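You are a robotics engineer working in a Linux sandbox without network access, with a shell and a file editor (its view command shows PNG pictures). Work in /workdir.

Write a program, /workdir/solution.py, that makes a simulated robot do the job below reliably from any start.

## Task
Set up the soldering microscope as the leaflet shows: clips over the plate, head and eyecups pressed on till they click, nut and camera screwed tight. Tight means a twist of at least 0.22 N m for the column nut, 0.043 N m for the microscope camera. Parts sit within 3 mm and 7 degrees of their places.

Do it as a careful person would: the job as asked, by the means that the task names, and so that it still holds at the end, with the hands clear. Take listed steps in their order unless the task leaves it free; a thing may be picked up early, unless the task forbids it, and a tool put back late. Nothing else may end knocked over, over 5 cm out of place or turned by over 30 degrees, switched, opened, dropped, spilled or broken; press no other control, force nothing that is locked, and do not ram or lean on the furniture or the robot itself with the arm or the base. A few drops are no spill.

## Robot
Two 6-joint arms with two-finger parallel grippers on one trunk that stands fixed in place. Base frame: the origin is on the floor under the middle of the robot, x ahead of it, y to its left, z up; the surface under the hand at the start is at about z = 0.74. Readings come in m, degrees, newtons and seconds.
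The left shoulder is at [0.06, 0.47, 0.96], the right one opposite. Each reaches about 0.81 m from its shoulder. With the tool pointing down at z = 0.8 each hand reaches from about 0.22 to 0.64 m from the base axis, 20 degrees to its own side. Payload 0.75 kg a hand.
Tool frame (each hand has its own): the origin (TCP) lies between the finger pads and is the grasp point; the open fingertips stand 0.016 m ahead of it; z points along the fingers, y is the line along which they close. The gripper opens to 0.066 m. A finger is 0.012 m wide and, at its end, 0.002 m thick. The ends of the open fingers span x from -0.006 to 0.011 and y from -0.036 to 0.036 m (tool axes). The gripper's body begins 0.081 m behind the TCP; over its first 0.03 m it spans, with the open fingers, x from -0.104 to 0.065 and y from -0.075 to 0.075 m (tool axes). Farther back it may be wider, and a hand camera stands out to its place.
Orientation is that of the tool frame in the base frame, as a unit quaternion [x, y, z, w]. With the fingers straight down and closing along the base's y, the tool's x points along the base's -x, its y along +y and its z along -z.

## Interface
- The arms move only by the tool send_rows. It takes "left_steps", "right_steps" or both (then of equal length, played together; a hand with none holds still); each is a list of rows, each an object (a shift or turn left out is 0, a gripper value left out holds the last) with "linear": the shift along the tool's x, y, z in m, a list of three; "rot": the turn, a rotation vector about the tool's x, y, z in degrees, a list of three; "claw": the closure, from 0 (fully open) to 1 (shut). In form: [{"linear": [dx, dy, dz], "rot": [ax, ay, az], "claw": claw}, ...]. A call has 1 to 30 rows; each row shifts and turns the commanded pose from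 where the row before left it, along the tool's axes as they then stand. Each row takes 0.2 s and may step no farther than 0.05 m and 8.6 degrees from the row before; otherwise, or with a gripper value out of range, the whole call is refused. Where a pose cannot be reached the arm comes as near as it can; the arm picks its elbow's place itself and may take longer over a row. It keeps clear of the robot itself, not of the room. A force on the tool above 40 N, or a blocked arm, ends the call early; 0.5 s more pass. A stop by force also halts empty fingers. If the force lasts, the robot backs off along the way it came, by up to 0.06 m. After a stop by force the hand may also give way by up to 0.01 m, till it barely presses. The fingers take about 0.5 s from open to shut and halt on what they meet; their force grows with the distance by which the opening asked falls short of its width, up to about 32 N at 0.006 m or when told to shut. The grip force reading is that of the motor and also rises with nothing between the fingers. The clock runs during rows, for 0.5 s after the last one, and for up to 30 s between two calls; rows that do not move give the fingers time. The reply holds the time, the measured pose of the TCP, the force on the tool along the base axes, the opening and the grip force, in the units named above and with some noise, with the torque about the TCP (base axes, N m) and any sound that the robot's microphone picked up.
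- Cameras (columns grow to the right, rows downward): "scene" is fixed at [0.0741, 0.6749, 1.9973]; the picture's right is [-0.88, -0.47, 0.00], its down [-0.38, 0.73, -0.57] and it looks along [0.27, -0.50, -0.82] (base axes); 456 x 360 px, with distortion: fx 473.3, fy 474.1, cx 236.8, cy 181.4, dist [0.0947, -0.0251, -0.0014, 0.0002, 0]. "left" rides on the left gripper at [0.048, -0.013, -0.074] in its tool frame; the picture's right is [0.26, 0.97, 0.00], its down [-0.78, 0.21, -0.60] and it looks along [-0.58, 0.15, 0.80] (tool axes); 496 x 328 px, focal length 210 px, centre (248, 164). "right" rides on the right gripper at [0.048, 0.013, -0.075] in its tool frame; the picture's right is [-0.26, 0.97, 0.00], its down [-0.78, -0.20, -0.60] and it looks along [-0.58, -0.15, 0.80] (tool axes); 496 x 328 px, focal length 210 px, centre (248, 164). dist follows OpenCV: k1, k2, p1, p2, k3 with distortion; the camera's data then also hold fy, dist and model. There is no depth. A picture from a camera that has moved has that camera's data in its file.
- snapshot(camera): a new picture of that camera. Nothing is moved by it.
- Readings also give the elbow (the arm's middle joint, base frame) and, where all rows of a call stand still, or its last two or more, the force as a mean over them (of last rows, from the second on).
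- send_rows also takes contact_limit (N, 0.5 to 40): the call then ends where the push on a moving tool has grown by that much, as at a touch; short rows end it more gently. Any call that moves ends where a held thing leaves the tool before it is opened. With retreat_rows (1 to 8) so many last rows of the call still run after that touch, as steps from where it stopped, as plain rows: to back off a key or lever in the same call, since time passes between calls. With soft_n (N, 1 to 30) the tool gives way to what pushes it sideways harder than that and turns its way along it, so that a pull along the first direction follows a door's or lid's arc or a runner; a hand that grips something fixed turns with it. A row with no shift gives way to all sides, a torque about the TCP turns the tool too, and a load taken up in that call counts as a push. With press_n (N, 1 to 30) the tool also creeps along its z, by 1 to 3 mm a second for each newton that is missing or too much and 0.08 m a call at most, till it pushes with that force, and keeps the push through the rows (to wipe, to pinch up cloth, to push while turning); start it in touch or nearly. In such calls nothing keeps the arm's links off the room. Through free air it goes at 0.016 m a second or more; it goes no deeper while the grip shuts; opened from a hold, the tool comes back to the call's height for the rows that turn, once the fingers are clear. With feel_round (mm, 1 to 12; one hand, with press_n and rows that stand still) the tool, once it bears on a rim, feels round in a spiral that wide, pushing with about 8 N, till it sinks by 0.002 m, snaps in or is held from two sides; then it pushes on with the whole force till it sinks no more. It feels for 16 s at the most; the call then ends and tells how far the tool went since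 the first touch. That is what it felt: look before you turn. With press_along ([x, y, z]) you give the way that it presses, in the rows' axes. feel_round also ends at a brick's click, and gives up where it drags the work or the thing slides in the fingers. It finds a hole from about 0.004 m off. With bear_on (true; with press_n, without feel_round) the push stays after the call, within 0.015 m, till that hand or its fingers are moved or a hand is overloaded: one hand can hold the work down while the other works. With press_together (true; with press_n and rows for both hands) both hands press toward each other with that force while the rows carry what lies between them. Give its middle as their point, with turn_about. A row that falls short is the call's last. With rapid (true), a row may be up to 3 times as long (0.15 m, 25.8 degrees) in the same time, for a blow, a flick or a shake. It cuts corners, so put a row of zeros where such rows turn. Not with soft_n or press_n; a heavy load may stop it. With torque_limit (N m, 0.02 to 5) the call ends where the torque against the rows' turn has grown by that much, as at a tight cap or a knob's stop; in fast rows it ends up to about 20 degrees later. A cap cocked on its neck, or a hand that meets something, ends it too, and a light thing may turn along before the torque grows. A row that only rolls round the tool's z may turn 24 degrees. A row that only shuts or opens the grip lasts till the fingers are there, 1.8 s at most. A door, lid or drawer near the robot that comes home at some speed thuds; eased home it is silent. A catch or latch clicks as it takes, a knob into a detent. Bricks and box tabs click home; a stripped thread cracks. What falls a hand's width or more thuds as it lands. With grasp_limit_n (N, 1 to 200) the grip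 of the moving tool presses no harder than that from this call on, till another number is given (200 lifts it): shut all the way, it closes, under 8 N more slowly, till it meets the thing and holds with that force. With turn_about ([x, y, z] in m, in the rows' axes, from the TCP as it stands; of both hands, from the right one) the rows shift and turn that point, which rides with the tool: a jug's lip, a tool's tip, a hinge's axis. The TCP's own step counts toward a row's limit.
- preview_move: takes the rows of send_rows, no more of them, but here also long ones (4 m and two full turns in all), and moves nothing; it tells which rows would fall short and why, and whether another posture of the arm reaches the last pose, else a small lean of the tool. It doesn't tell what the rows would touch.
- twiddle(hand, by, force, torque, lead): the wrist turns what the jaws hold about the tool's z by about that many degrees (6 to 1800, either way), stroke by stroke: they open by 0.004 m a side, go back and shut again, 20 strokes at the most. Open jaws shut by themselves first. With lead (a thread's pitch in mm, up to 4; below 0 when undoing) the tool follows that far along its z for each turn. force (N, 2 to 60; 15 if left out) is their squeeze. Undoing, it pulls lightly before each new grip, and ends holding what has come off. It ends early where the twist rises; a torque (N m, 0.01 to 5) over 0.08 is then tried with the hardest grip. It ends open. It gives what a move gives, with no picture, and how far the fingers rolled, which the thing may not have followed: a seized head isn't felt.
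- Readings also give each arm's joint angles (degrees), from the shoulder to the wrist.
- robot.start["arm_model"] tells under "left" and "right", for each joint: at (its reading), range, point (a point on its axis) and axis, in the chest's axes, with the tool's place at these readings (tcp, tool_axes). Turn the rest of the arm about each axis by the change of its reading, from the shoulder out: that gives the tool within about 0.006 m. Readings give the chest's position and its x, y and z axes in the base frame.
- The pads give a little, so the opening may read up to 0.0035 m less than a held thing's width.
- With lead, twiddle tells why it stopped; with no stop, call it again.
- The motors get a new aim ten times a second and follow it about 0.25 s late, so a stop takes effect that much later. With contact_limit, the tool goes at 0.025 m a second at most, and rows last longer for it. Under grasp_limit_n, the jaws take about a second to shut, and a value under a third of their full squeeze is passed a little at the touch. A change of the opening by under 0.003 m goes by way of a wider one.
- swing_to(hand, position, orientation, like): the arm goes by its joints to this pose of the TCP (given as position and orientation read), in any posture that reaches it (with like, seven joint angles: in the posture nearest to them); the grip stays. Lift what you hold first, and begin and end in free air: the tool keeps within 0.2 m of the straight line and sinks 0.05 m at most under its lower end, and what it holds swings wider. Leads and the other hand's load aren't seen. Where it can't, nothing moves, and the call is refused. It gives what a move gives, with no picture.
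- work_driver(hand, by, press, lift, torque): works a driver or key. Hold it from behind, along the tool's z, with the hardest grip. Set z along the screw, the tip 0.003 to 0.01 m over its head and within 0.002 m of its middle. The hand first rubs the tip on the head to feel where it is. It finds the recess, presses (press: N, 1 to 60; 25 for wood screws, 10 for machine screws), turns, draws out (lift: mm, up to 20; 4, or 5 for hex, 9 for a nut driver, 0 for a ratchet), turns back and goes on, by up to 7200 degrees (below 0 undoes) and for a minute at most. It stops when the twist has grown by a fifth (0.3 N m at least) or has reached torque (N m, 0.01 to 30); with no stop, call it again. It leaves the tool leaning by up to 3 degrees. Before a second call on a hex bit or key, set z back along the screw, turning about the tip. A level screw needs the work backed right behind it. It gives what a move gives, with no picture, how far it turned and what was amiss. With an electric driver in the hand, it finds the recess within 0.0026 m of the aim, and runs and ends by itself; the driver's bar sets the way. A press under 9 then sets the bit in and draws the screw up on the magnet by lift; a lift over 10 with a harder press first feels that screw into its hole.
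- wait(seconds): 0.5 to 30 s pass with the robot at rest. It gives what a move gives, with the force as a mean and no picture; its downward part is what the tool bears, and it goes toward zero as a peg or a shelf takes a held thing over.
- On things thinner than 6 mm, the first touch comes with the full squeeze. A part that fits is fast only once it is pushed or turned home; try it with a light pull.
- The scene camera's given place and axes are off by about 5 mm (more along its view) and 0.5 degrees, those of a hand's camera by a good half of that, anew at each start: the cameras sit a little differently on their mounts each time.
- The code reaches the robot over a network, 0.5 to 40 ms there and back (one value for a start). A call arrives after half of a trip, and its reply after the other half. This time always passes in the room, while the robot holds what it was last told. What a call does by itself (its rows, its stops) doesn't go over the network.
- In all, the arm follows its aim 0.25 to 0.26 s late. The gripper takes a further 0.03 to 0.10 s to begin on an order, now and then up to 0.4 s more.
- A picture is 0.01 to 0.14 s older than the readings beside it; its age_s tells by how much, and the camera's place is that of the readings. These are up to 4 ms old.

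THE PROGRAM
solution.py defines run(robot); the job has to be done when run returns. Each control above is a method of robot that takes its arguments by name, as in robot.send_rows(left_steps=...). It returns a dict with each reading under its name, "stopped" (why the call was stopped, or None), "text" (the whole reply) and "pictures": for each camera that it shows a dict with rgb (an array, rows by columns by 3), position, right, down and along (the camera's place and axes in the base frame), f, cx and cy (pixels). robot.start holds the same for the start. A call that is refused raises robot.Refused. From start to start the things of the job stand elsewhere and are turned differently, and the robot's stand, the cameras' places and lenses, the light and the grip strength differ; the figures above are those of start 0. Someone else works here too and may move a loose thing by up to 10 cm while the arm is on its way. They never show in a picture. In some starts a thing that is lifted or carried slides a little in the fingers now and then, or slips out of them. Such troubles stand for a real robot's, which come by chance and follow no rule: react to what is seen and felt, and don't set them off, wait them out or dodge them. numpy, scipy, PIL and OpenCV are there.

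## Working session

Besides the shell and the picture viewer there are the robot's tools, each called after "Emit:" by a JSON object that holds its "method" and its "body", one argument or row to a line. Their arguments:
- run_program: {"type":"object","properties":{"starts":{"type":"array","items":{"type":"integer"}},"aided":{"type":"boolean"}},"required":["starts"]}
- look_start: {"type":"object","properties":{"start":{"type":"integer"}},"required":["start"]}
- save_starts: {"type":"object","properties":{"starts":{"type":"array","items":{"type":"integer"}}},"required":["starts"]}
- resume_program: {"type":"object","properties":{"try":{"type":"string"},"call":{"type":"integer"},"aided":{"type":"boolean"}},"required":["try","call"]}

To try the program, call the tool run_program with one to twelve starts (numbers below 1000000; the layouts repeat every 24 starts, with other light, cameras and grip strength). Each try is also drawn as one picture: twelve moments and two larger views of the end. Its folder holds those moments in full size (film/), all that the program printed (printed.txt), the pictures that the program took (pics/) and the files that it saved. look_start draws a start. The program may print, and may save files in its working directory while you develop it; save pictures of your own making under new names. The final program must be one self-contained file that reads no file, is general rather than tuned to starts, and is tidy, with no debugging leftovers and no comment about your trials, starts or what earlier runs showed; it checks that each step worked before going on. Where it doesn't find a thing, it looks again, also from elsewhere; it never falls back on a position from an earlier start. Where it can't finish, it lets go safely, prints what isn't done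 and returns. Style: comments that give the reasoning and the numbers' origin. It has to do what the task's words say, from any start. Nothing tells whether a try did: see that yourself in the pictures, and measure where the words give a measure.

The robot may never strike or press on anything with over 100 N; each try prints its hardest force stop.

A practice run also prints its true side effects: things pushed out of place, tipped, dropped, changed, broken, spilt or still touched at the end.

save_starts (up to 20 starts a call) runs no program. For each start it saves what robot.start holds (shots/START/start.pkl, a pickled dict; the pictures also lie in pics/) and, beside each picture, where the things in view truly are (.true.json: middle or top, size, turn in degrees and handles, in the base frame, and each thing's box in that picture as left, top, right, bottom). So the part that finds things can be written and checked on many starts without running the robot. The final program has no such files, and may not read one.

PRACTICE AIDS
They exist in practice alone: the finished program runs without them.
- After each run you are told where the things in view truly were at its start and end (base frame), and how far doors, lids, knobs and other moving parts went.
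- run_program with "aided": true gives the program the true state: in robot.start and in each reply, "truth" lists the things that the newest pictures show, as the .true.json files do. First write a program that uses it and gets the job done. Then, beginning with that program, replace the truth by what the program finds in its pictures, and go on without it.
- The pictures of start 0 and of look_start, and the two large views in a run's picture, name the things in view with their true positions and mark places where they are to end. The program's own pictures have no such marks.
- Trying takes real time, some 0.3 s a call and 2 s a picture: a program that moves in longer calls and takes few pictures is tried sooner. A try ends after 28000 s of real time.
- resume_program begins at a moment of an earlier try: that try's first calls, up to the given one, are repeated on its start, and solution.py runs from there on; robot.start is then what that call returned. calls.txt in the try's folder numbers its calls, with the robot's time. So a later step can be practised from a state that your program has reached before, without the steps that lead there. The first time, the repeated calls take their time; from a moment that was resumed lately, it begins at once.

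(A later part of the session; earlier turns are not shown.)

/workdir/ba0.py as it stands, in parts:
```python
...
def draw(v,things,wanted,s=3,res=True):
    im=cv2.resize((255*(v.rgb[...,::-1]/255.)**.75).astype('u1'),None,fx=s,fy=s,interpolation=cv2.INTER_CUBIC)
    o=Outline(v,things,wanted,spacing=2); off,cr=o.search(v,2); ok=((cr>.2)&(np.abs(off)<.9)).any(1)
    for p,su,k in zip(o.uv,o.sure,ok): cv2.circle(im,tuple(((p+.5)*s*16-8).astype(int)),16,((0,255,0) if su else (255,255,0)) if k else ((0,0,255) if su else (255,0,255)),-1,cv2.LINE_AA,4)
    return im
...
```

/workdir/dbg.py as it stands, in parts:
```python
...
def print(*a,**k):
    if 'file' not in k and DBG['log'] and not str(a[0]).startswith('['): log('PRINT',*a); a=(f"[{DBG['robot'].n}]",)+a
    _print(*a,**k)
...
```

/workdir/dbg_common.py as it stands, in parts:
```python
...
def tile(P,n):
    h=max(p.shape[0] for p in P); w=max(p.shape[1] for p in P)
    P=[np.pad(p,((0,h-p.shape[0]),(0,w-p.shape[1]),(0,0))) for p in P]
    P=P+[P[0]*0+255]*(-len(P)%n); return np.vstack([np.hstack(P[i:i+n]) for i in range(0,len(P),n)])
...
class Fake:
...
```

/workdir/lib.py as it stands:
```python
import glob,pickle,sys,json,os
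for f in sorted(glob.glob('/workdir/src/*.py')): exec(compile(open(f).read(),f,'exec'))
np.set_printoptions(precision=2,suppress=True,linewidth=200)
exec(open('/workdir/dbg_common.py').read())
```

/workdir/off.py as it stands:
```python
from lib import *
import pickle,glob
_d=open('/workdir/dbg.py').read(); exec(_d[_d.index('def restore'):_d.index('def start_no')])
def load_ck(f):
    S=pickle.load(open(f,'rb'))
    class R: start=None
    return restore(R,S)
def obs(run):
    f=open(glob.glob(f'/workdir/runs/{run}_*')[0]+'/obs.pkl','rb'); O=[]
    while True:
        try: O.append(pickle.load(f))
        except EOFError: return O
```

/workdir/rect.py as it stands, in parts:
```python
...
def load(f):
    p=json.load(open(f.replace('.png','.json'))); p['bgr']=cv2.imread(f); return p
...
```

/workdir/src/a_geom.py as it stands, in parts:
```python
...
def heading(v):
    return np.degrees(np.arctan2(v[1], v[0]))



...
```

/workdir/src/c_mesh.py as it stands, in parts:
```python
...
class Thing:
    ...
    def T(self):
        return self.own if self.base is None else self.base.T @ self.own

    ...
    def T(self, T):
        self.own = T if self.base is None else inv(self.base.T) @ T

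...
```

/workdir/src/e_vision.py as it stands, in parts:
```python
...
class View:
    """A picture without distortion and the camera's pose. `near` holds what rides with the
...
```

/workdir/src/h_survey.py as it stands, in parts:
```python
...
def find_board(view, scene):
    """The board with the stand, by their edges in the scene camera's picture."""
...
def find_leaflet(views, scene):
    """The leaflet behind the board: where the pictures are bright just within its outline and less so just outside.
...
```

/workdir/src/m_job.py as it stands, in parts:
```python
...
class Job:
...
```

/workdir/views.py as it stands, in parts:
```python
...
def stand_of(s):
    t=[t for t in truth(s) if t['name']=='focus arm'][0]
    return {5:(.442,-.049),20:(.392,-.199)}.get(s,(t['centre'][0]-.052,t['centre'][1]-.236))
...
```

Emit:
{"method": "run_program", "body": {
  "starts": [3,11,13,14,18,19,22,23,0,4,9,2],
  "aided": true
}}

```text
start 3: the program ran to its end; ended at 239 s after 89 calls; force stops 0; side effects: none; picture: runs/052_start3/film.png
truly, at the start (base frame, m): stage plate middle [0.287, 0.394, 0.751], turned 132.0 degrees; stage clip middle [0.304, 0.256, 0.763], turned -90.0 degrees; stage clip middle [0.293, 0.313, 0.753], turned -26.0 degrees; long spacer middle [0.29, 0.111, 0.785], turned 89.0 degrees; focus arm middle [0.444, 0.236, 0.773], turned -90.0 degrees; red collar middle [0.3, 0.171, 0.754], turned 31.0 degrees; ring light middle [0.419, 0.363, 0.762], turned -42.0 degrees; zoom body middle [0.609, -0.074, 0.785], turned -105.0 degrees; eyepiece middle [0.31, -0.24, 0.773], turned 94.0 degrees; eyepiece middle [0.279, -0.35, 0.773], turned -47.0 degrees; camera adapter middle [0.336, -0.356, 0.776], turned -179.0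 degrees; column nut middle [0.427, 0.151, 0.756], turned -59.0 degrees; microscope head middle [0.438, -0.405, 0.779], turned -3.0 degrees; eyecup middle [0.668, -0.25, 0.748], turned 178.0 degrees; eyecup middle [0.682, -0.17, 0.748], turned 162.0 degrees; microscope camera middle [0.389, -0.262, 0.769], turned 26.0 degrees
truly, at the end (base frame, m): stage plate middle [0.287, 0.394, 0.751], turned 132.0 degrees; long spacer middle [0.29, 0.111, 0.785], turned 89.0 degrees; focus arm middle [0.444, 0.236, 0.773], turned -90.0 degrees; red collar middle [0.3, 0.171, 0.754], turned 31.0 degrees; ring light middle [0.419, 0.363, 0.762], turned -42.0 degrees; zoom body middle [0.609, -0.074, 0.785], turned -105.0 degrees; eyepiece middle [0.31, -0.24, 0.773], turned 94.0 degrees; eyepiece middle [0.279, -0.35, 0.773], turned -47.0 degrees; camera adapter middle [0.336, -0.356, 0.776], turned -179.0 degrees; column nut middle [0.427, 0.151, 0.756], turned -59.0 degrees; microscope head middle [0.438, -0.405, 0.779], turned -3.0 degrees; eyecup middle [0.668, -0.25, 0.748], turned 178.0 degrees; eyecup middle [0.682, -0.17, 0.748], turned 162.0 degrees; microscope camera middle [0.389, -0.262, 0.769], turned 26.0 degrees; folded teal t-shirt middle [0.422, 0.781, 0.769], turned -89.0 degrees; folded teal t-shirt middle [0.418, 0.771, 0.749], turned -91.0 degrees
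[87] survey [1.22, 0.85, 1.02, 1.19, 1.02, 1.07, 1.05, 1.05, 0.92, 1.01, 0.96, 1.0, 0.9, 0.83, 0.94, 1.04] 16
[89] END ['stage plate', 'stage clip', 'stage clip', 'long spacer', 'focus arm', 'red collar', 'column nut', 'ring light', 'zoom body', 'microscope head', 'eyepiece', 'eyepiece', 'eyecup', 'eyecup', 'camera adapter', 'microscope camera'] real 802s cpu 136s

start 11: the program ran to its end; ended at 228 s after 87 calls; force stops 0; side effects: none; picture: runs/052_start11/film.png
truly, at the start (base frame, m): stage plate middle [0.547, 0.198, 0.753], turned 116.0 degrees; stage clip middle [0.293, 0.035, 0.747], turned -47.0 degrees; stage clip middle [0.361, 0.211, 0.753], turned -13.0 degrees; long spacer middle [0.537, 0.417, 0.785], turned 59.0 degrees; focus arm middle [0.494, 0.286, 0.773], turned -90.0 degrees; red collar middle [0.31, 0.282, 0.754], turned 119.0 degrees; ring light middle [0.452, 0.376, 0.762], turned -90.0 degrees; zoom body middle [0.667, -0.051, 0.785], turned 15.0 degrees; eyepiece middle [0.401, -0.221, 0.773], turned -100.0 degrees; eyepiece middle [0.58, -0.319, 0.773], turned -79.0 degrees; camera adapter middle [0.424, -0.085, 0.776], turned -116.0 degrees; column nut middle [0.389, 0.478, 0.748], turned 165.0 degrees; microscope head middle [0.616, -0.172, 0.776], turned -141.0 degrees; eyecup middle [0.476, -0.087, 0.756], turned 5.0 degrees; eyecup middle [0.62, 0.066, 0.748], turned 162.0 degrees; microscope camera middle [0.348, -0.328, 0.769], turned 34.0 degrees
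truly, at the end (base frame, m): stage plate middle [0.547, 0.198, 0.753], turned 116.0 degrees; stage clip middle [0.293, 0.035, 0.747], turned -47.0 degrees; stage clip middle [0.361, 0.211, 0.753], turned -13.0 degrees; long spacer middle [0.537, 0.417, 0.785], turned 59.0 degrees; focus arm middle [0.494, 0.286, 0.773], turned -90.0 degrees; red collar middle [0.31, 0.282, 0.754], turned 119.0 degrees; ring light middle [0.452, 0.376, 0.762], turned -90.0 degrees; zoom body middle [0.667, -0.051, 0.785], turned 15.0 degrees; eyepiece middle [0.401, -0.221, 0.773], turned -100.0 degrees; eyepiece middle [0.58, -0.319, 0.773], turned -79.0 degrees; camera adapter middle [0.424, -0.085, 0.776], turned -116.0 degrees; column nut middle [0.389, 0.478, 0.748], turned 165.0 degrees; microscope head middle [0.616, -0.172, 0.776], turned -141.0 degrees; eyecup middle [0.476, -0.087, 0.756], turned 5.0 degrees; eyecup middle [0.62, 0.066, 0.748], turned 162.0 degrees; microscope camera middle [0.348, -0.328, 0.769], turned 34.0 degrees
[85] survey [1.19, 0.98, 0.82, 1.17, 0.95, 1.01, 0.94, 0.97, 1.03, 0.99, 1.0, 0.96, 1.01, 1.01, 0.86, 0.93] 16
[87] END ['stage plate', 'stage clip', 'stage clip', 'long spacer', 'focus arm', 'red collar', 'column nut', 'ring light', 'zoom body', 'microscope head', 'eyepiece', 'eyepiece', 'eyecup', 'eyecup', 'camera adapter', 'microscope camera'] real 781s cpu 139s

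start 13: the program ran to its end; ended at 240 s after 90 calls; force stops 0; side effects: none; picture: runs/052_start13/film.png
truly, at the start (base frame, m): stage plate middle [0.25, 0.339, 0.753], turned -118.0 degrees; stage clip middle [0.432, 0.319, 0.753], turned 126.0 degrees; long spacer middle [0.523, 0.205, 0.777], turned 147.0 degrees; focus arm middle [0.394, 0.386, 0.773], turned -90.0 degrees; red collar middle [0.433, 0.606, 0.746], turned 34.0 degrees; ring light middle [0.458, 0.466, 0.762], turned -91.0 degrees; zoom body middle [0.558, 0.017, 0.785], turned 50.0 degrees; eyepiece middle [0.308, -0.076, 0.773], turned 77.0 degrees; eyepiece middle [0.221, 0.027, 0.773], turned -105.0 degrees; camera adapter middle [0.29, 0.012, 0.776], turned -144.0 degrees; column nut middle [0.358, 0.588, 0.748], turned -3.0 degrees; microscope head middle [0.409, -0.131, 0.784], turned -86.0 degrees; eyecup middle [0.37, -0.214, 0.756], turned 168.0 degrees; eyecup middle [0.289, -0.199, 0.756], turned 165.0 degrees; microscope camera middle [0.568, -0.082, 0.761], turned -59.0 degrees; microscope stand middle [0.342, 0.151, 0.84], turned -90.0 degrees
truly, at the end (base frame, m): stage plate middle [0.25, 0.339, 0.753], turned -118.0 degrees; long spacer middle [0.523, 0.205, 0.777], turned 147.0 degrees; focus arm middle [0.394, 0.386, 0.773], turned -90.0 degrees; red collar middle [0.433, 0.606, 0.746], turned 34.0 degrees; ring light middle [0.458, 0.466, 0.762], turned -91.0 degrees; zoom body middle [0.558, 0.017, 0.785], turned 50.0 degrees; eyepiece middle [0.308, -0.076, 0.773], turned 77.0 degrees; eyepiece middle [0.221, 0.027, 0.773], turned -105.0 degrees; camera adapter middle [0.29, 0.012, 0.776], turned -144.0 degrees; column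 nut middle [0.358, 0.588, 0.748], turned -3.0 degrees; microscope head middle [0.409, -0.131, 0.784], turned -86.0 degrees; eyecup middle [0.37, -0.214, 0.756], turned 168.0 degrees; eyecup middle [0.289, -0.199, 0.756], turned 165.0 degrees; microscope camera middle [0.568, -0.082, 0.761], turned -59.0 degrees
[88] survey [1.13, 0.77, 0.76, 0.91, 0.95, 0.87, 0.72, 0.96, 0.98, 0.8, 0.93, 0.99, 0.94, 0.87, 0.9, 0.95] 16
[90] END ['stage plate', 'stage clip', 'stage clip', 'long spacer', 'focus arm', 'red collar', 'column nut', 'ring light', 'zoom body', 'microscope head', 'eyepiece', 'eyepiece', 'eyecup', 'eyecup', 'camera adapter', 'microscope camera'] real 866s cpu 159s

start 14: the program ran to its end; ended at 236 s after 92 calls; force stops 0; side effects: none; picture: runs/052_start14/film.png
truly, at the start (base frame, m): stage plate middle [0.266, 0.379, 0.753], turned -33.0 degrees; stage clip middle [0.254, 0.204, 0.757], turned 6.0 degrees; stage clip middle [0.293, 0.311, 0.753], turned -107.0 degrees; long spacer middle [0.376, 0.145, 0.785], turned -61.0 degrees; focus arm middle [0.444, 0.236, 0.773], turned -90.0 degrees; red collar middle [0.577, 0.031, 0.746], turned -112.0 degrees; ring light middle [0.388, 0.379, 0.762], turned 11.0 degrees; zoom body middle [0.599, -0.137, 0.785], turned 163.0 degrees; eyepiece middle [0.453, -0.14, 0.773], turned -145.0 degrees; eyepiece middle [0.474, -0.26, 0.773], turned -89.0 degrees; camera adapter middle [0.331, -0.211, 0.776], turned 167.0 degrees; column nut middle [0.513, 0.138, 0.756], turned 154.0 degrees; microscope head middle [0.455, -0.368, 0.784], turned -58.0 degrees; eyecup middle [0.383, -0.202, 0.756], turned 72.0 degrees; eyecup middle [0.67, -0.224, 0.748], turned 129.0 degrees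; microscope camera middle [0.343, -0.378, 0.769], turned 80.0 degrees
truly, at the end (base frame, m): stage plate middle [0.266, 0.379, 0.753], turned -33.0 degrees; stage clip middle [0.254, 0.204, 0.757], turned 6.0 degrees; stage clip middle [0.293, 0.311, 0.753], turned -107.0 degrees; long spacer middle [0.376, 0.145, 0.785], turned -61.0 degrees; focus arm middle [0.444, 0.236, 0.773], turned -90.0 degrees; red collar middle [0.577, 0.031, 0.746], turned -112.0 degrees; ring light middle [0.388, 0.379, 0.762], turned 11.0 degrees; eyepiece middle [0.474, -0.26, 0.773], turned -89.0 degrees; camera adapter middle [0.331, -0.211, 0.776], turned 167.0 degrees; column nut middle [0.513, 0.138, 0.756], turned 154.0 degrees; microscope head middle [0.455, -0.368, 0.784], turned -58.0 degrees; eyecup middle [0.383, -0.202, 0.756], turned 72.0 degrees; eyecup middle [0.67, -0.224, 0.748], turned 129.0 degrees; microscope camera middle [0.343, -0.378, 0.769], turned 80.0 degrees
[90] survey [1.15, 0.89, 0.69, 1.17, 0.93, 1.03, 1.12, 0.99, 1.01, 0.86, 1.01, 0.94, 1.09, 1.02, 0.95, 1.02] 16
[92] END ['stage plate', 'stage clip', 'stage clip', 'long spacer', 'focus arm', 'red collar', 'column nut', 'ring light', 'zoom body', 'microscope head', 'eyepiece', 'eyepiece', 'eyecup', 'eyecup', 'camera adapter', 'microscope camera'] real 839s cpu 155s

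start 18: the program ran to its end; ended at 246 s after 92 calls; force stops 0; side effects: none; picture: runs/052_start18/film.png
truly, at the start (base frame, m): stage plate middle [0.335, 0.189, 0.753], turned -75.0 degrees; stage clip middle [0.313, 0.259, 0.753], turned -53.0 degrees; stage clip middle [0.249, 0.318, 0.753], turned 16.0 degrees; long spacer middle [0.499, 0.5, 0.777], turned 113.0 degrees; focus arm middle [0.444, 0.286, 0.773], turned -90.0 degrees; red collar middle [0.443, 0.215, 0.754], turned 35.0 degrees; ring light middle [0.38, 0.442, 0.76], turned -159.0 degrees; zoom body middle [0.388, -0.082, 0.793], turned 72.0 degrees; eyepiece middle [0.32, -0.166, 0.773], turned -23.0 degrees; eyepiece middle [0.494, -0.319, 0.773], turned -4.0 degrees; camera adapter middle [0.27, -0.3, 0.776], turned 118.0 degrees; microscope head middle [0.491, -0.195, 0.784], turned -7.0 degrees; eyecup middle [0.646, -0.082, 0.748], turned -66.0 degrees; eyecup middle [0.428, -0.309, 0.756], turned -144.0 degrees; microscope camera middle [0.337, -0.375, 0.76], turned -169.0 degrees; microscope stand middle [0.392, 0.051, 0.84], turned -90.0 degrees
truly, at the end (base frame, m): stage plate middle [0.335, 0.189, 0.753], turned -75.0 degrees; stage clip middle [0.313, 0.259, 0.753], turned -53.0 degrees; stage clip middle [0.249, 0.318, 0.753], turned 16.0 degrees; long spacer middle [0.499, 0.5, 0.777], turned 113.0 degrees; focus arm middle [0.444, 0.286, 0.773], turned -90.0 degrees; red collar middle [0.443, 0.215, 0.754], turned 35.0 degrees; ring light middle [0.38, 0.442, 0.76], turned -159.0 degrees; zoom body middle [0.388, -0.082, 0.793], turned 72.0 degrees; eyepiece middle [0.32, -0.166, 0.773], turned -23.0 degrees; eyepiece middle [0.494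, -0.319, 0.773], turned -4.0 degrees; camera adapter middle [0.27, -0.3, 0.776], turned 118.0 degrees; column nut middle [0.476, 0.414, 0.756], turned -133.0 degrees; microscope head middle [0.491, -0.195, 0.784], turned -7.0 degrees; eyecup middle [0.646, -0.082, 0.748], turned -66.0 degrees; eyecup middle [0.428, -0.309, 0.756], turned -144.0 degrees
[90] survey [1.17, 0.99, 0.87, 1.0, 0.97, 0.89, 0.92, 0.97, 0.94, 0.9, 1.0, 1.03, 1.11, 0.99, 1.03, 0.98] 16
[92] END ['stage plate', 'stage clip', 'stage clip', 'long spacer', 'focus arm', 'red collar', 'column nut', 'ring light', 'zoom body', 'microscope head', 'eyepiece', 'eyepiece', 'eyecup', 'eyecup', 'camera adapter', 'microscope camera'] real 872s cpu 156s

start 19: the program ran to its end; ended at 24 s after 7 calls; force stops 1, the hardest at 40 N; side effects: none; picture: runs/052_start19/film.png
truly, at the start (base frame, m): stage plate middle [0.277, 0.035, 0.753], turned 117.0 degrees; stage clip middle [0.237, 0.113, 0.75], turned 13.0 degrees; stage clip middle [0.411, 0.081, 0.753], turned 178.0 degrees; long spacer middle [0.443, 0.031, 0.785], turned 152.0 degrees; focus arm middle [0.444, 0.136, 0.773], turned -90.0 degrees; red collar middle [0.369, 0.35, 0.746], turned 9.0 degrees; ring light middle [0.504, 0.31, 0.754], turned 143.0 degrees; zoom body middle [0.463, -0.339, 0.793], turned 143.0 degrees; eyepiece middle [0.58, -0.121, 0.765], turned -51.0 degrees; eyepiece middle [0.343, -0.471, 0.773], turned 102.0 degrees; camera adapter middle [0.437, -0.525, 0.755], turned 180.0 degrees; column nut middle [0.29, 0.205, 0.756], turned 138.0 degrees; microscope head middle [0.64, -0.306, 0.776], turned 37.0 degrees; eyecup middle [0.288, -0.469, 0.756], turned 121.0 degrees; eyecup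 middle [0.384, -0.248, 0.756], turned 82.0 degrees; microscope camera middle [0.571, -0.185, 0.761], turned -8.0 degrees
truly, at the end (base frame, m): stage plate middle [0.277, 0.035, 0.753], turned 117.0 degrees; stage clip middle [0.237, 0.113, 0.75], turned 13.0 degrees; stage clip middle [0.411, 0.081, 0.753], turned 178.0 degrees; long spacer middle [0.443, 0.031, 0.785], turned 152.0 degrees; focus arm middle [0.444, 0.136, 0.773], turned -90.0 degrees; red collar middle [0.369, 0.35, 0.746], turned 9.0 degrees; ring light middle [0.504, 0.31, 0.754], turned 143.0 degrees; zoom body middle [0.463, -0.339, 0.793], turned 143.0 degrees; eyepiece middle [0.58, -0.121, 0.765], turned -51.0 degrees; camera adapter middle [0.437, -0.525, 0.755], turned 180.0 degrees; column nut middle [0.29, 0.205, 0.756], turned 138.0 degrees; microscope head middle [0.64, -0.306, 0.776], turned 37.0 degrees; eyecup middle [0.384, -0.248, 0.756], turned 82.0 degrees; microscope camera middle [0.571, -0.185, 0.761], turned -8.0 degrees; microscope stand middle [0.392, -0.099, 0.84], turned -90.0 degrees; microscope board middle [0.392, -0.099, 0.751], turned -90.0 degrees
[7] ^^^^^^^^^^^^^^^^^^^^^^^^^^^^^^^^^^^^^^^^^^^^^^^^^^^^^^^^^^^^^^^^^^^^^^^^^^^^^
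  File "solution.py", line 1098, in call
    raise Trouble(f"the {self.side} arm was stopped: {reply['stopped']}")
<run_path>.Trouble: the left arm was stopped: stopped in row 24 (left hand): the force on the tool passed its limit at 40 N (the readings are from after the stop); the commanded pose is now the measured one

[7] END ['stage plate', 'stage clip', 'stage clip', 'long spacer', 'focus arm', 'red collar', 'column nut', 'ring light', 'zoom body', 'microscope head', 'eyepiece', 'eyepiece', 'eyecup', 'eyecup', 'camera adapter', 'microscope camera'] real 51s cpu 11s

start 22: the program ran to its end; ended at 243 s after 92 calls; force stops 0; side effects: none; picture: runs/052_start22/film.png
truly, at the start (base frame, m): stage plate middle [0.448, 0.19, 0.753], turned -103.0 degrees; stage clip middle [0.322, 0.386, 0.753], turned 58.0 degrees; stage clip middle [0.274, 0.188, 0.753], turned -88.0 degrees; long spacer middle [0.519, 0.064, 0.777], turned 129.0 degrees; focus arm middle [0.394, 0.286, 0.773], turned -90.0 degrees; red collar middle [0.387, 0.367, 0.754], turned 62.0 degrees; ring light middle [0.367, 0.484, 0.754], turned -118.0 degrees; zoom body middle [0.252, -0.303, 0.793], turned -3.0 degrees; eyepiece middle [0.584, -0.028, 0.765], turned -120.0 degrees; eyepiece middle [0.346, -0.273, 0.773], turned -157.0 degrees; camera adapter middle [0.237, -0.229, 0.776], turned -90.0 degrees; column nut middle [0.343, 0.2, 0.756], turned 7.0 degrees; microscope head middle [0.571, -0.178, 0.776], turned 94.0 degrees; eyecup middle [0.319, -0.067, 0.756], turned -150.0 degrees; eyecup middle [0.422, -0.317, 0.756], turned 172.0 degrees; microscope camera middle [0.287, -0.167, 0.769], turned -93.0 degrees
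truly, at the end (base frame, m): stage clip middle [0.322, 0.386, 0.753], turned 58.0 degrees; long spacer middle [0.519, 0.064, 0.777], turned 129.0 degrees; focus arm middle [0.394, 0.286, 0.773], turned -90.0 degrees; red collar middle [0.387, 0.367, 0.754], turned 62.0 degrees; ring light middle [0.367, 0.484, 0.754], turned -118.0 degrees; zoom body middle [0.252, -0.303, 0.793], turned -3.0 degrees; eyepiece middle [0.584, -0.028, 0.765], turned -120.0 degrees; eyepiece middle [0.346, -0.273, 0.773], turned -157.0 degrees; camera adapter middle [0.237, -0.229, 0.776], turned -90.0 degrees; microscope head middle [0.571, -0.178, 0.776], turned 94.0 degrees; eyecup middle [0.319, -0.067, 0.756], turned -150.0 degrees; eyecup middle [0.422, -0.317, 0.756], turned 172.0 degrees; microscope camera middle [0.287, -0.167, 0.769], turned -93.0 degrees
[90] survey [1.0, 0.74, 0.71, 0.96, 0.81, 0.81, 0.77, 0.88, 0.78, 0.97, 0.9, 0.86, 1.04, 0.87, 0.77, 1.0] 16
[92] END ['stage plate', 'stage clip', 'stage clip', 'long spacer', 'focus arm', 'red collar', 'column nut', 'ring light', 'zoom body', 'microscope head', 'eyepiece', 'eyepiece', 'eyecup', 'eyecup', 'camera adapter', 'microscope camera'] real 876s cpu 166s

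start 23: the program ran to its end; ended at 221 s after 87 calls; force stops 0; side effects: none; picture: runs/052_start23/film.png
truly, at the start (base frame, m): stage plate middle [0.302, 0.479, 0.753], turned -88.0 degrees; stage clip middle [0.407, 0.536, 0.745], turned 38.0 degrees; stage clip middle [0.249, 0.238, 0.753], turned 67.0 degrees; long spacer middle [0.573, 0.152, 0.777], turned -87.0 degrees; focus arm middle [0.444, 0.336, 0.773], turned -90.0 degrees; red collar middle [0.375, 0.217, 0.754], turned 155.0 degrees; ring light middle [0.278, 0.306, 0.762], turned 104.0 degrees; zoom body middle [0.527, -0.069, 0.793], turned -79.0 degrees; eyepiece middle [0.298, -0.025, 0.773], turned 95.0 degrees; eyepiece middle [0.457, -0.095, 0.773], turned 89.0 degrees; camera adapter middle [0.452, -0.327, 0.755], turned -1.0 degrees; column nut middle [0.501, 0.547, 0.748], turned -172.0 degrees; microscope head middle [0.603, -0.195, 0.776], turned 146.0 degrees; eyecup middle [0.27, -0.277, 0.756], turned -7.0 degrees; eyecup middle [0.249, -0.216, 0.756], turned -79.0 degrees; microscope camera middle [0.38, -0.17, 0.769], turned 15.0 degrees
truly, at the end (base frame, m): stage plate middle [0.302, 0.479, 0.753], turned -88.0 degrees; stage clip middle [0.407, 0.536, 0.745], turned 38.0 degrees; stage clip middle [0.249, 0.238, 0.753], turned 67.0 degrees; long spacer middle [0.573, 0.152, 0.777], turned -87.0 degrees; focus arm middle [0.444, 0.336, 0.773], turned -90.0 degrees; red collar middle [0.375, 0.217, 0.754], turned 155.0 degrees; ring light middle [0.278, 0.306, 0.762], turned 104.0 degrees; zoom body middle [0.527, -0.069, 0.793], turned -79.0 degrees; eyepiece middle [0.298, -0.025, 0.773], turned 95.0 degrees; eyepiece middle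 [0.457, -0.095, 0.773], turned 89.0 degrees; camera adapter middle [0.452, -0.327, 0.755], turned -1.0 degrees; column nut middle [0.501, 0.547, 0.748], turned -172.0 degrees; microscope head middle [0.603, -0.195, 0.776], turned 146.0 degrees; eyecup middle [0.27, -0.277, 0.756], turned -7.0 degrees; eyecup middle [0.249, -0.216, 0.756], turned -79.0 degrees; microscope camera middle [0.38, -0.17, 0.769], turned 15.0 degrees
[85] survey [1.11, 0.81, 0.83, 1.01, 0.94, 1.0, 0.93, 0.98, 0.85, 0.97, 0.97, 0.91, 1.09, 1.06, 0.98, 0.99] 16
[87] END ['stage plate', 'stage clip', 'stage clip', 'long spacer', 'focus arm', 'red collar', 'column nut', 'ring light', 'zoom body', 'microscope head', 'eyepiece', 'eyepiece', 'eyecup', 'eyecup', 'camera adapter', 'microscope camera'] real 818s cpu 134s

start 0: the program ran to its end; ended at 228 s after 87 calls; force stops 0; side effects: none; picture: runs/052_start0/film.png
truly, at the start (base frame, m): stage plate middle [0.343, 0.288, 0.751], turned -151.0 degrees; stage clip middle [0.363, 0.128, 0.753], turned -27.0 degrees; stage clip middle [0.338, 0.194, 0.753], turned 12.0 degrees; long spacer middle [0.519, 0.232, 0.785], turned 133.0 degrees; focus arm middle [0.494, 0.136, 0.773], turned -90.0 degrees; red collar middle [0.325, 0.052, 0.754], turned -173.0 degrees; ring light middle [0.438, 0.267, 0.762], turned -145.0 degrees; zoom body middle [0.636, -0.149, 0.785], turned -61.0 degrees; eyepiece middle [0.414, -0.236, 0.773], turned -5.0 degrees; eyepiece middle [0.417, -0.599, 0.755], turned -38.0 degrees; camera adapter middle [0.394, -0.298, 0.776], turned -173.0 degrees; column nut middle [0.471, 0.387, 0.748], turned 69.0 degrees; microscope head middle [0.54, -0.407, 0.784], turned -126.0 degrees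; eyecup middle [0.659, -0.234, 0.748], turned 129.0 degrees; eyecup middle [0.649, -0.354, 0.748], turned -164.0 degrees; microscope camera middle [0.437, -0.412, 0.769], turned 76.0 degrees
truly, at the end (base frame, m): stage plate middle [0.343, 0.288, 0.751], turned -151.0 degrees; stage clip middle [0.363, 0.128, 0.753], turned -27.0 degrees; stage clip middle [0.338, 0.194, 0.753], turned 12.0 degrees; long spacer middle [0.519, 0.232, 0.785], turned 133.0 degrees; focus arm middle [0.494, 0.136, 0.773], turned -90.0 degrees; red collar middle [0.325, 0.052, 0.754], turned -173.0 degrees; ring light middle [0.438, 0.267, 0.762], turned -145.0 degrees; zoom body middle [0.636, -0.149, 0.785], turned -61.0 degrees; eyepiece middle [0.414, -0.236, 0.773], turned -5.0 degrees; eyepiece middle [0.417, -0.599, 0.755], turned -38.0 degrees; camera adapter middle [0.394, -0.298, 0.776], turned -173.0 degrees; column nut middle [0.471, 0.387, 0.748], turned 69.0 degrees; microscope head middle [0.54, -0.407, 0.784], turned -126.0 degrees; eyecup middle [0.659, -0.234, 0.748], turned 129.0 degrees; eyecup middle [0.649, -0.354, 0.748], turned -164.0 degrees; microscope camera middle [0.437, -0.412, 0.769], turned 76.0 degrees
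[85] survey [1.07, 0.9, 0.92, 0.95, 0.94, 1.04, 0.89, 0.96, 0.97, 0.87, 0.97, 0.98, 0.98, 0.88, 0.96, 1.01] 16
[87] END ['stage plate', 'stage clip', 'stage clip', 'long spacer', 'focus arm', 'red collar', 'column nut', 'ring light', 'zoom body', 'microscope head', 'eyepiece', 'eyepiece', 'eyecup', 'eyecup', 'camera adapter', 'microscope camera'] real 721s cpu 130s

start 4: the program ran to its end; ended at 223 s after 88 calls; force stops 0; side effects: none; picture: runs/052_start4/film.png
truly, at the start (base frame, m): stage plate middle [0.279, 0.387, 0.752], turned 43.0 degrees; stage clip middle [0.268, 0.168, 0.753], turned -15.0 degrees; stage clip middle [0.381, 0.129, 0.753], turned 30.0 degrees; long spacer middle [0.58, 0.046, 0.777], turned -122.0 degrees; focus arm middle [0.444, 0.236, 0.773], turned -90.0 degrees; red collar middle [0.25, -0.08, 0.754], turned -7.0 degrees; ring light middle [0.388, 0.318, 0.762], turned 5.0 degrees; zoom body middle [0.47, -0.225, 0.793], turned -49.0 degrees; eyepiece middle [0.387, -0.125, 0.773], turned -165.0 degrees; eyepiece middle [0.508, -0.368, 0.773], turned 32.0 degrees; camera adapter middle [0.65, -0.042, 0.768], turned 120.0 degrees; column nut middle [0.468, 0.419, 0.748], turned -165.0 degrees; microscope head middle [0.275, -0.363, 0.784], turned 178.0 degrees; eyecup middle [0.553, -0.028, 0.752], turned 170.0 degrees; eyecup middle [0.37, -0.24, 0.756], turned -93.0 degrees; microscope camera middle [0.396, -0.427, 0.76], turned 84.0 degrees
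truly, at the end (base frame, m): stage plate middle [0.279, 0.387, 0.752], turned 43.0 degrees; stage clip middle [0.268, 0.168, 0.753], turned -15.0 degrees; stage clip middle [0.381, 0.129, 0.753], turned 30.0 degrees; long spacer middle [0.58, 0.046, 0.777], turned -122.0 degrees; focus arm middle [0.444, 0.236, 0.773], turned -90.0 degrees; red collar middle [0.25, -0.08, 0.754], turned -7.0 degrees; ring light middle [0.388, 0.318, 0.762], turned 5.0 degrees; zoom body middle [0.47, -0.225, 0.793], turned -49.0 degrees; eyepiece middle [0.387, -0.125, 0.773], turned -165.0 degrees; eyepiece middle [0.508, -0.368, 0.773], turned 32.0 degrees; camera adapter middle [0.65, -0.042, 0.768], turned 120.0 degrees; column nut middle [0.468, 0.419, 0.748], turned -165.0 degrees; microscope head middle [0.275, -0.363, 0.784], turned 178.0 degrees; eyecup middle [0.553, -0.028, 0.752], turned 170.0 degrees; eyecup middle [0.37, -0.24, 0.756], turned -93.0 degrees; microscope camera middle [0.396, -0.427, 0.76], turned 84.0 degrees
[86] survey [1.16, 0.99, 0.97, 1.1, 0.99, 1.05, 0.88, 0.99, 0.93, 0.91, 0.99, 1.0, 1.01, 1.05, 0.97, 1.04] 16
[88] END ['stage plate', 'stage clip', 'stage clip', 'long spacer', 'focus arm', 'red collar', 'column nut', 'ring light', 'zoom body', 'microscope head', 'eyepiece', 'eyepiece', 'eyecup', 'eyecup', 'camera adapter', 'microscope camera'] real 790s cpu 132s

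start 9: the program ran to its end; ended at 233 s after 88 calls; force stops 0; side effects: none; picture: runs/052_start9/film.png
truly, at the start (base frame, m): stage plate middle [0.32, 0.216, 0.753], turned 93.0 degrees; stage clip middle [0.261, 0.13, 0.753], turned -94.0 degrees; stage clip middle [0.515, 0.468, 0.745], turned 95.0 degrees; long spacer middle [0.468, 0.17, 0.785], turned 166.0 degrees; focus arm middle [0.444, 0.286, 0.773], turned -90.0 degrees; red collar middle [0.4, 0.187, 0.754], turned -154.0 degrees; ring light middle [0.303, 0.49, 0.754], turned -147.0 degrees; zoom body middle [0.605, 0.014, 0.785], turned -46.0 degrees; eyepiece middle [0.523, -0.307, 0.773], turned 89.0 degrees; eyepiece middle [0.45, -0.328, 0.773], turned 166.0 degrees; camera adapter middle [0.432, -0.085, 0.776], turned 168.0 degrees; column nut middle [0.493, 0.41, 0.756], turned -115.0 degrees; microscope head middle [0.649, -0.214, 0.776], turned -162.0 degrees; eyecup middle [0.483, -0.148, 0.756], turned -118.0 degrees; eyecup middle [0.641, -0.076, 0.748], turned -69.0 degrees; microscope camera middle [0.469, -0.238, 0.769], turned 2.0 degrees
truly, at the end (base frame, m): stage plate middle [0.32, 0.216, 0.753], turned 93.0 degrees; stage clip middle [0.261, 0.13, 0.753], turned -94.0 degrees; stage clip middle [0.515, 0.468, 0.745], turned 95.0 degrees; long spacer middle [0.468, 0.17, 0.785], turned 166.0 degrees; focus arm middle [0.444, 0.286, 0.773], turned -90.0 degrees; red collar middle [0.4, 0.187, 0.754], turned -154.0 degrees; ring light middle [0.303, 0.49, 0.754], turned -147.0 degrees; zoom body middle [0.605, 0.014, 0.785], turned -46.0 degrees; camera adapter middle [0.432, -0.085, 0.776], turned 168.0 degrees; column nut middle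 [0.493, 0.41, 0.756], turned -115.0 degrees; microscope head middle [0.649, -0.214, 0.776], turned -162.0 degrees; eyecup middle [0.483, -0.148, 0.756], turned -118.0 degrees; eyecup middle [0.641, -0.076, 0.748], turned -69.0 degrees
[86] survey [1.19, 0.81, 0.75, 1.09, 0.9, 1.0, 0.89, 0.91, 0.99, 1.01, 1.02, 1.0, 1.03, 0.92, 0.96, 1.01] 16
[88] END ['stage plate', 'stage clip', 'stage clip', 'long spacer', 'focus arm', 'red collar', 'column nut', 'ring light', 'zoom body', 'microscope head', 'eyepiece', 'eyepiece', 'eyecup', 'eyecup', 'camera adapter', 'microscope camera'] real 846s cpu 143s

start 2: the program ran to its end; ended at 231 s after 88 calls; force stops 0; side effects: none; picture: runs/052_start2/film.png
truly, at the start (base frame, m): stage plate middle [0.272, 0.191, 0.753], turned -163.0 degrees; stage clip middle [0.479, 0.425, 0.745], turned 23.0 degrees; stage clip middle [0.379, 0.424, 0.745], turned 15.0 degrees; long spacer middle [0.475, 0.167, 0.785], turned 89.0 degrees; focus arm middle [0.444, 0.236, 0.773], turned -90.0 degrees; red collar middle [0.349, 0.156, 0.754], turned 117.0 degrees; ring light middle [0.278, 0.38, 0.762], turned 48.0 degrees; zoom body middle [0.572, -0.162, 0.785], turned 101.0 degrees; eyepiece middle [0.313, -0.155, 0.773], turned -11.0 degrees; eyepiece middle [0.582, -0.043, 0.765], turned -94.0 degrees; camera adapter middle [0.324, -0.314, 0.776], turned 87.0 degrees; column nut middle [0.586, 0.072, 0.748], turned -174.0 degrees; microscope head middle [0.56, -0.278, 0.781], turned -5.0 degrees; eyecup middle [0.439, -0.199, 0.756], turned 82.0 degrees; eyecup middle [0.391, -0.292, 0.756], turned -162.0 degrees; microscope camera middle [0.451, -0.376, 0.769], turned -10.0 degrees
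truly, at the end (base frame, m): stage plate middle [0.272, 0.191, 0.753], turned -163.0 degrees; stage clip middle [0.479, 0.425, 0.745], turned 23.0 degrees; stage clip middle [0.379, 0.424, 0.745], turned 15.0 degrees; long spacer middle [0.475, 0.167, 0.785], turned 89.0 degrees; focus arm middle [0.444, 0.236, 0.773], turned -90.0 degrees; red collar middle [0.349, 0.156, 0.754], turned 117.0 degrees; ring light middle [0.278, 0.38, 0.762], turned 48.0 degrees; zoom body middle [0.572, -0.162, 0.785], turned 101.0 degrees; eyepiece middle [0.313, -0.155, 0.773], turned -11.0 degrees; eyepiece middle [0.582, -0.043, 0.765], turned -94.0 degrees; camera adapter middle [0.324, -0.314, 0.776], turned 87.0 degrees; microscope head middle [0.56, -0.278, 0.781], turned -5.0 degrees; eyecup middle [0.439, -0.199, 0.756], turned 82.0 degrees; eyecup middle [0.391, -0.292, 0.756], turned -162.0 degrees; microscope camera middle [0.451, -0.376, 0.769], turned -10.0 degrees; folded teal t-shirt middle [0.422, 0.781, 0.769], turned -89.0 degrees
[86] survey [1.09, 0.84, 0.92, 1.07, 0.87, 0.99, 0.99, 0.88, 0.95, 0.87, 0.96, 0.86, 1.05, 1.01, 0.88, 0.99] 16
[88] END ['stage plate', 'stage clip', 'stage clip', 'long spacer', 'focus arm', 'red collar', 'column nut', 'ring light', 'zoom body', 'microscope head', 'eyepiece', 'eyepiece', 'eyecup', 'eyecup', 'camera adapter', 'microscope camera'] real 844s cpu 143s
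```

```bash
cd /workdir; cat runs/052_start19/calls.txt | cut -c1-200; cat runs/052_start19/log.txt | cut -c1-250; ls runs/052_start19/film runs/052_start19/pics
```

```text
1 6.4 s swing_to
2 10.3 s send_rows
3 11.0 s swing_to
4 14.0 s send_rows
5 14.0 s snapshot
6 18.9 s swing_to
7 24.4 s send_rows
[7] REPLY send_rows stopped in row 24 (left hand): the force on the tool passed its limit at 40 N (the readings are from after the stop); the commanded pose is now the measured one {}
[7] ^^^^^^^^^^^^^^^^^^^^^^^^^^^^^^^^^^^^^^^^^^^^^^^^^^^^^^^^^^^^^^^^^^^^^^^^^^^^^
  File "solution.py", line 1098, in call
    raise Trouble(f"the {self.side} arm was stopped: {reply['stopped']}")
<run_path>.Trouble: the left arm was stopped: stopped in row 24 (left hand): the force on the tool passed its limit at 40 N (the readings are from after the stop); the commanded pose is now the measured one

[7] END ['stage plate', 'stage clip', 'stage clip', 'long spacer', 'focus arm', 'red collar', 'column nut', 'ring light', 'zoom body', 'microscope head', 'eyepiece', 'eyepiece', 'eyecup', 'eyecup', 'camera adapter', 'microscope camera'] real 51s cpu 
runs/052_start19/film:
00_0s.png
01_0s.png
02_6s.png
03_6s.png
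04_14s.png
05_14s.png
06_14s.png
07_14s.png
08_24s.png
09_24s.png
10_24s.png
11_24s.png

runs/052_start19/pics:
000_left.json
000_left.png
000_right.json
000_right.png
000_scene.json
000_scene.png
007_scene.json
007_scene.png
```

View /workdir/runs/052_start19/film.png

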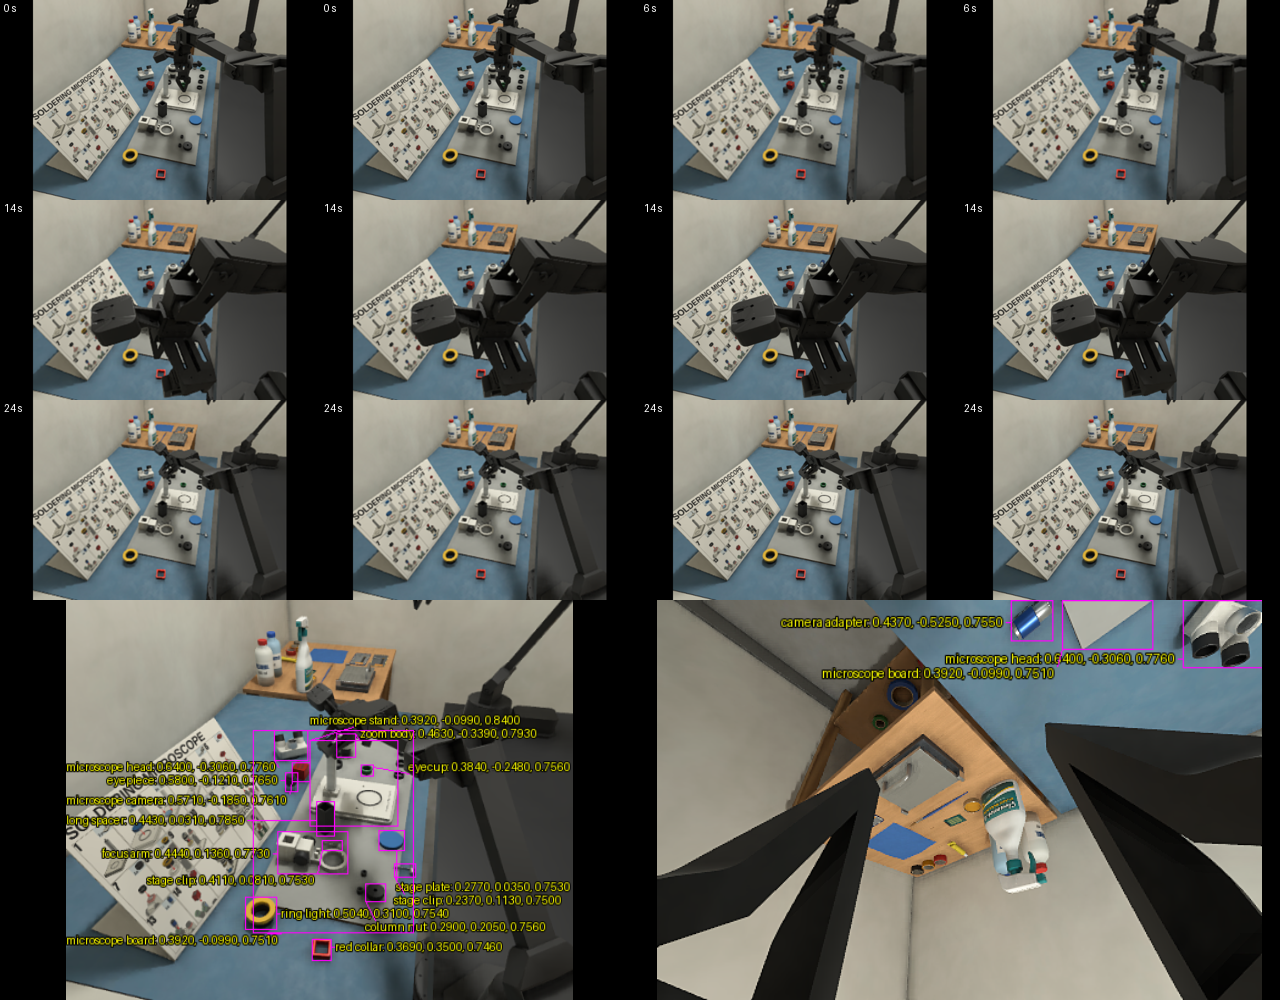

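```bash
cd /workdir; cat > t51.py <<'E'
from off import *
run=sys.argv[1]; s=int(run.split('start')[1]); P=[]
job=Job(Fake(s%24)); sc=job.scene; ov=[]
for f in sorted(glob.glob(f'runs/{run}/pics/*_scene.json')):
    p=json.load(open(f)); p['rgb']=cv2.imread(f[:-4]+'png')[...,::-1]; v=View(p); ov.append(v)
    find_board(v,sc); find_leaflet(ov,sc); print(sc.board.T[:3,3]-stand_of(s),heading(sc.board.T[:3,0]),sc.leaflet.T[:3,3])
    P.append(draw(v,sc.things,sc.marks+[sc.leaflet],2))
cv2.imwrite('v/a.jpg',tile(P,2))
E
python t51.py 052_start19
```

```text
[0.01 0.   0.  ] 0.0 [0.6  0.22 0.74]
[ 0.11 -0.2   0.  ] -1.25 [0.76 0.03 0.74]
```

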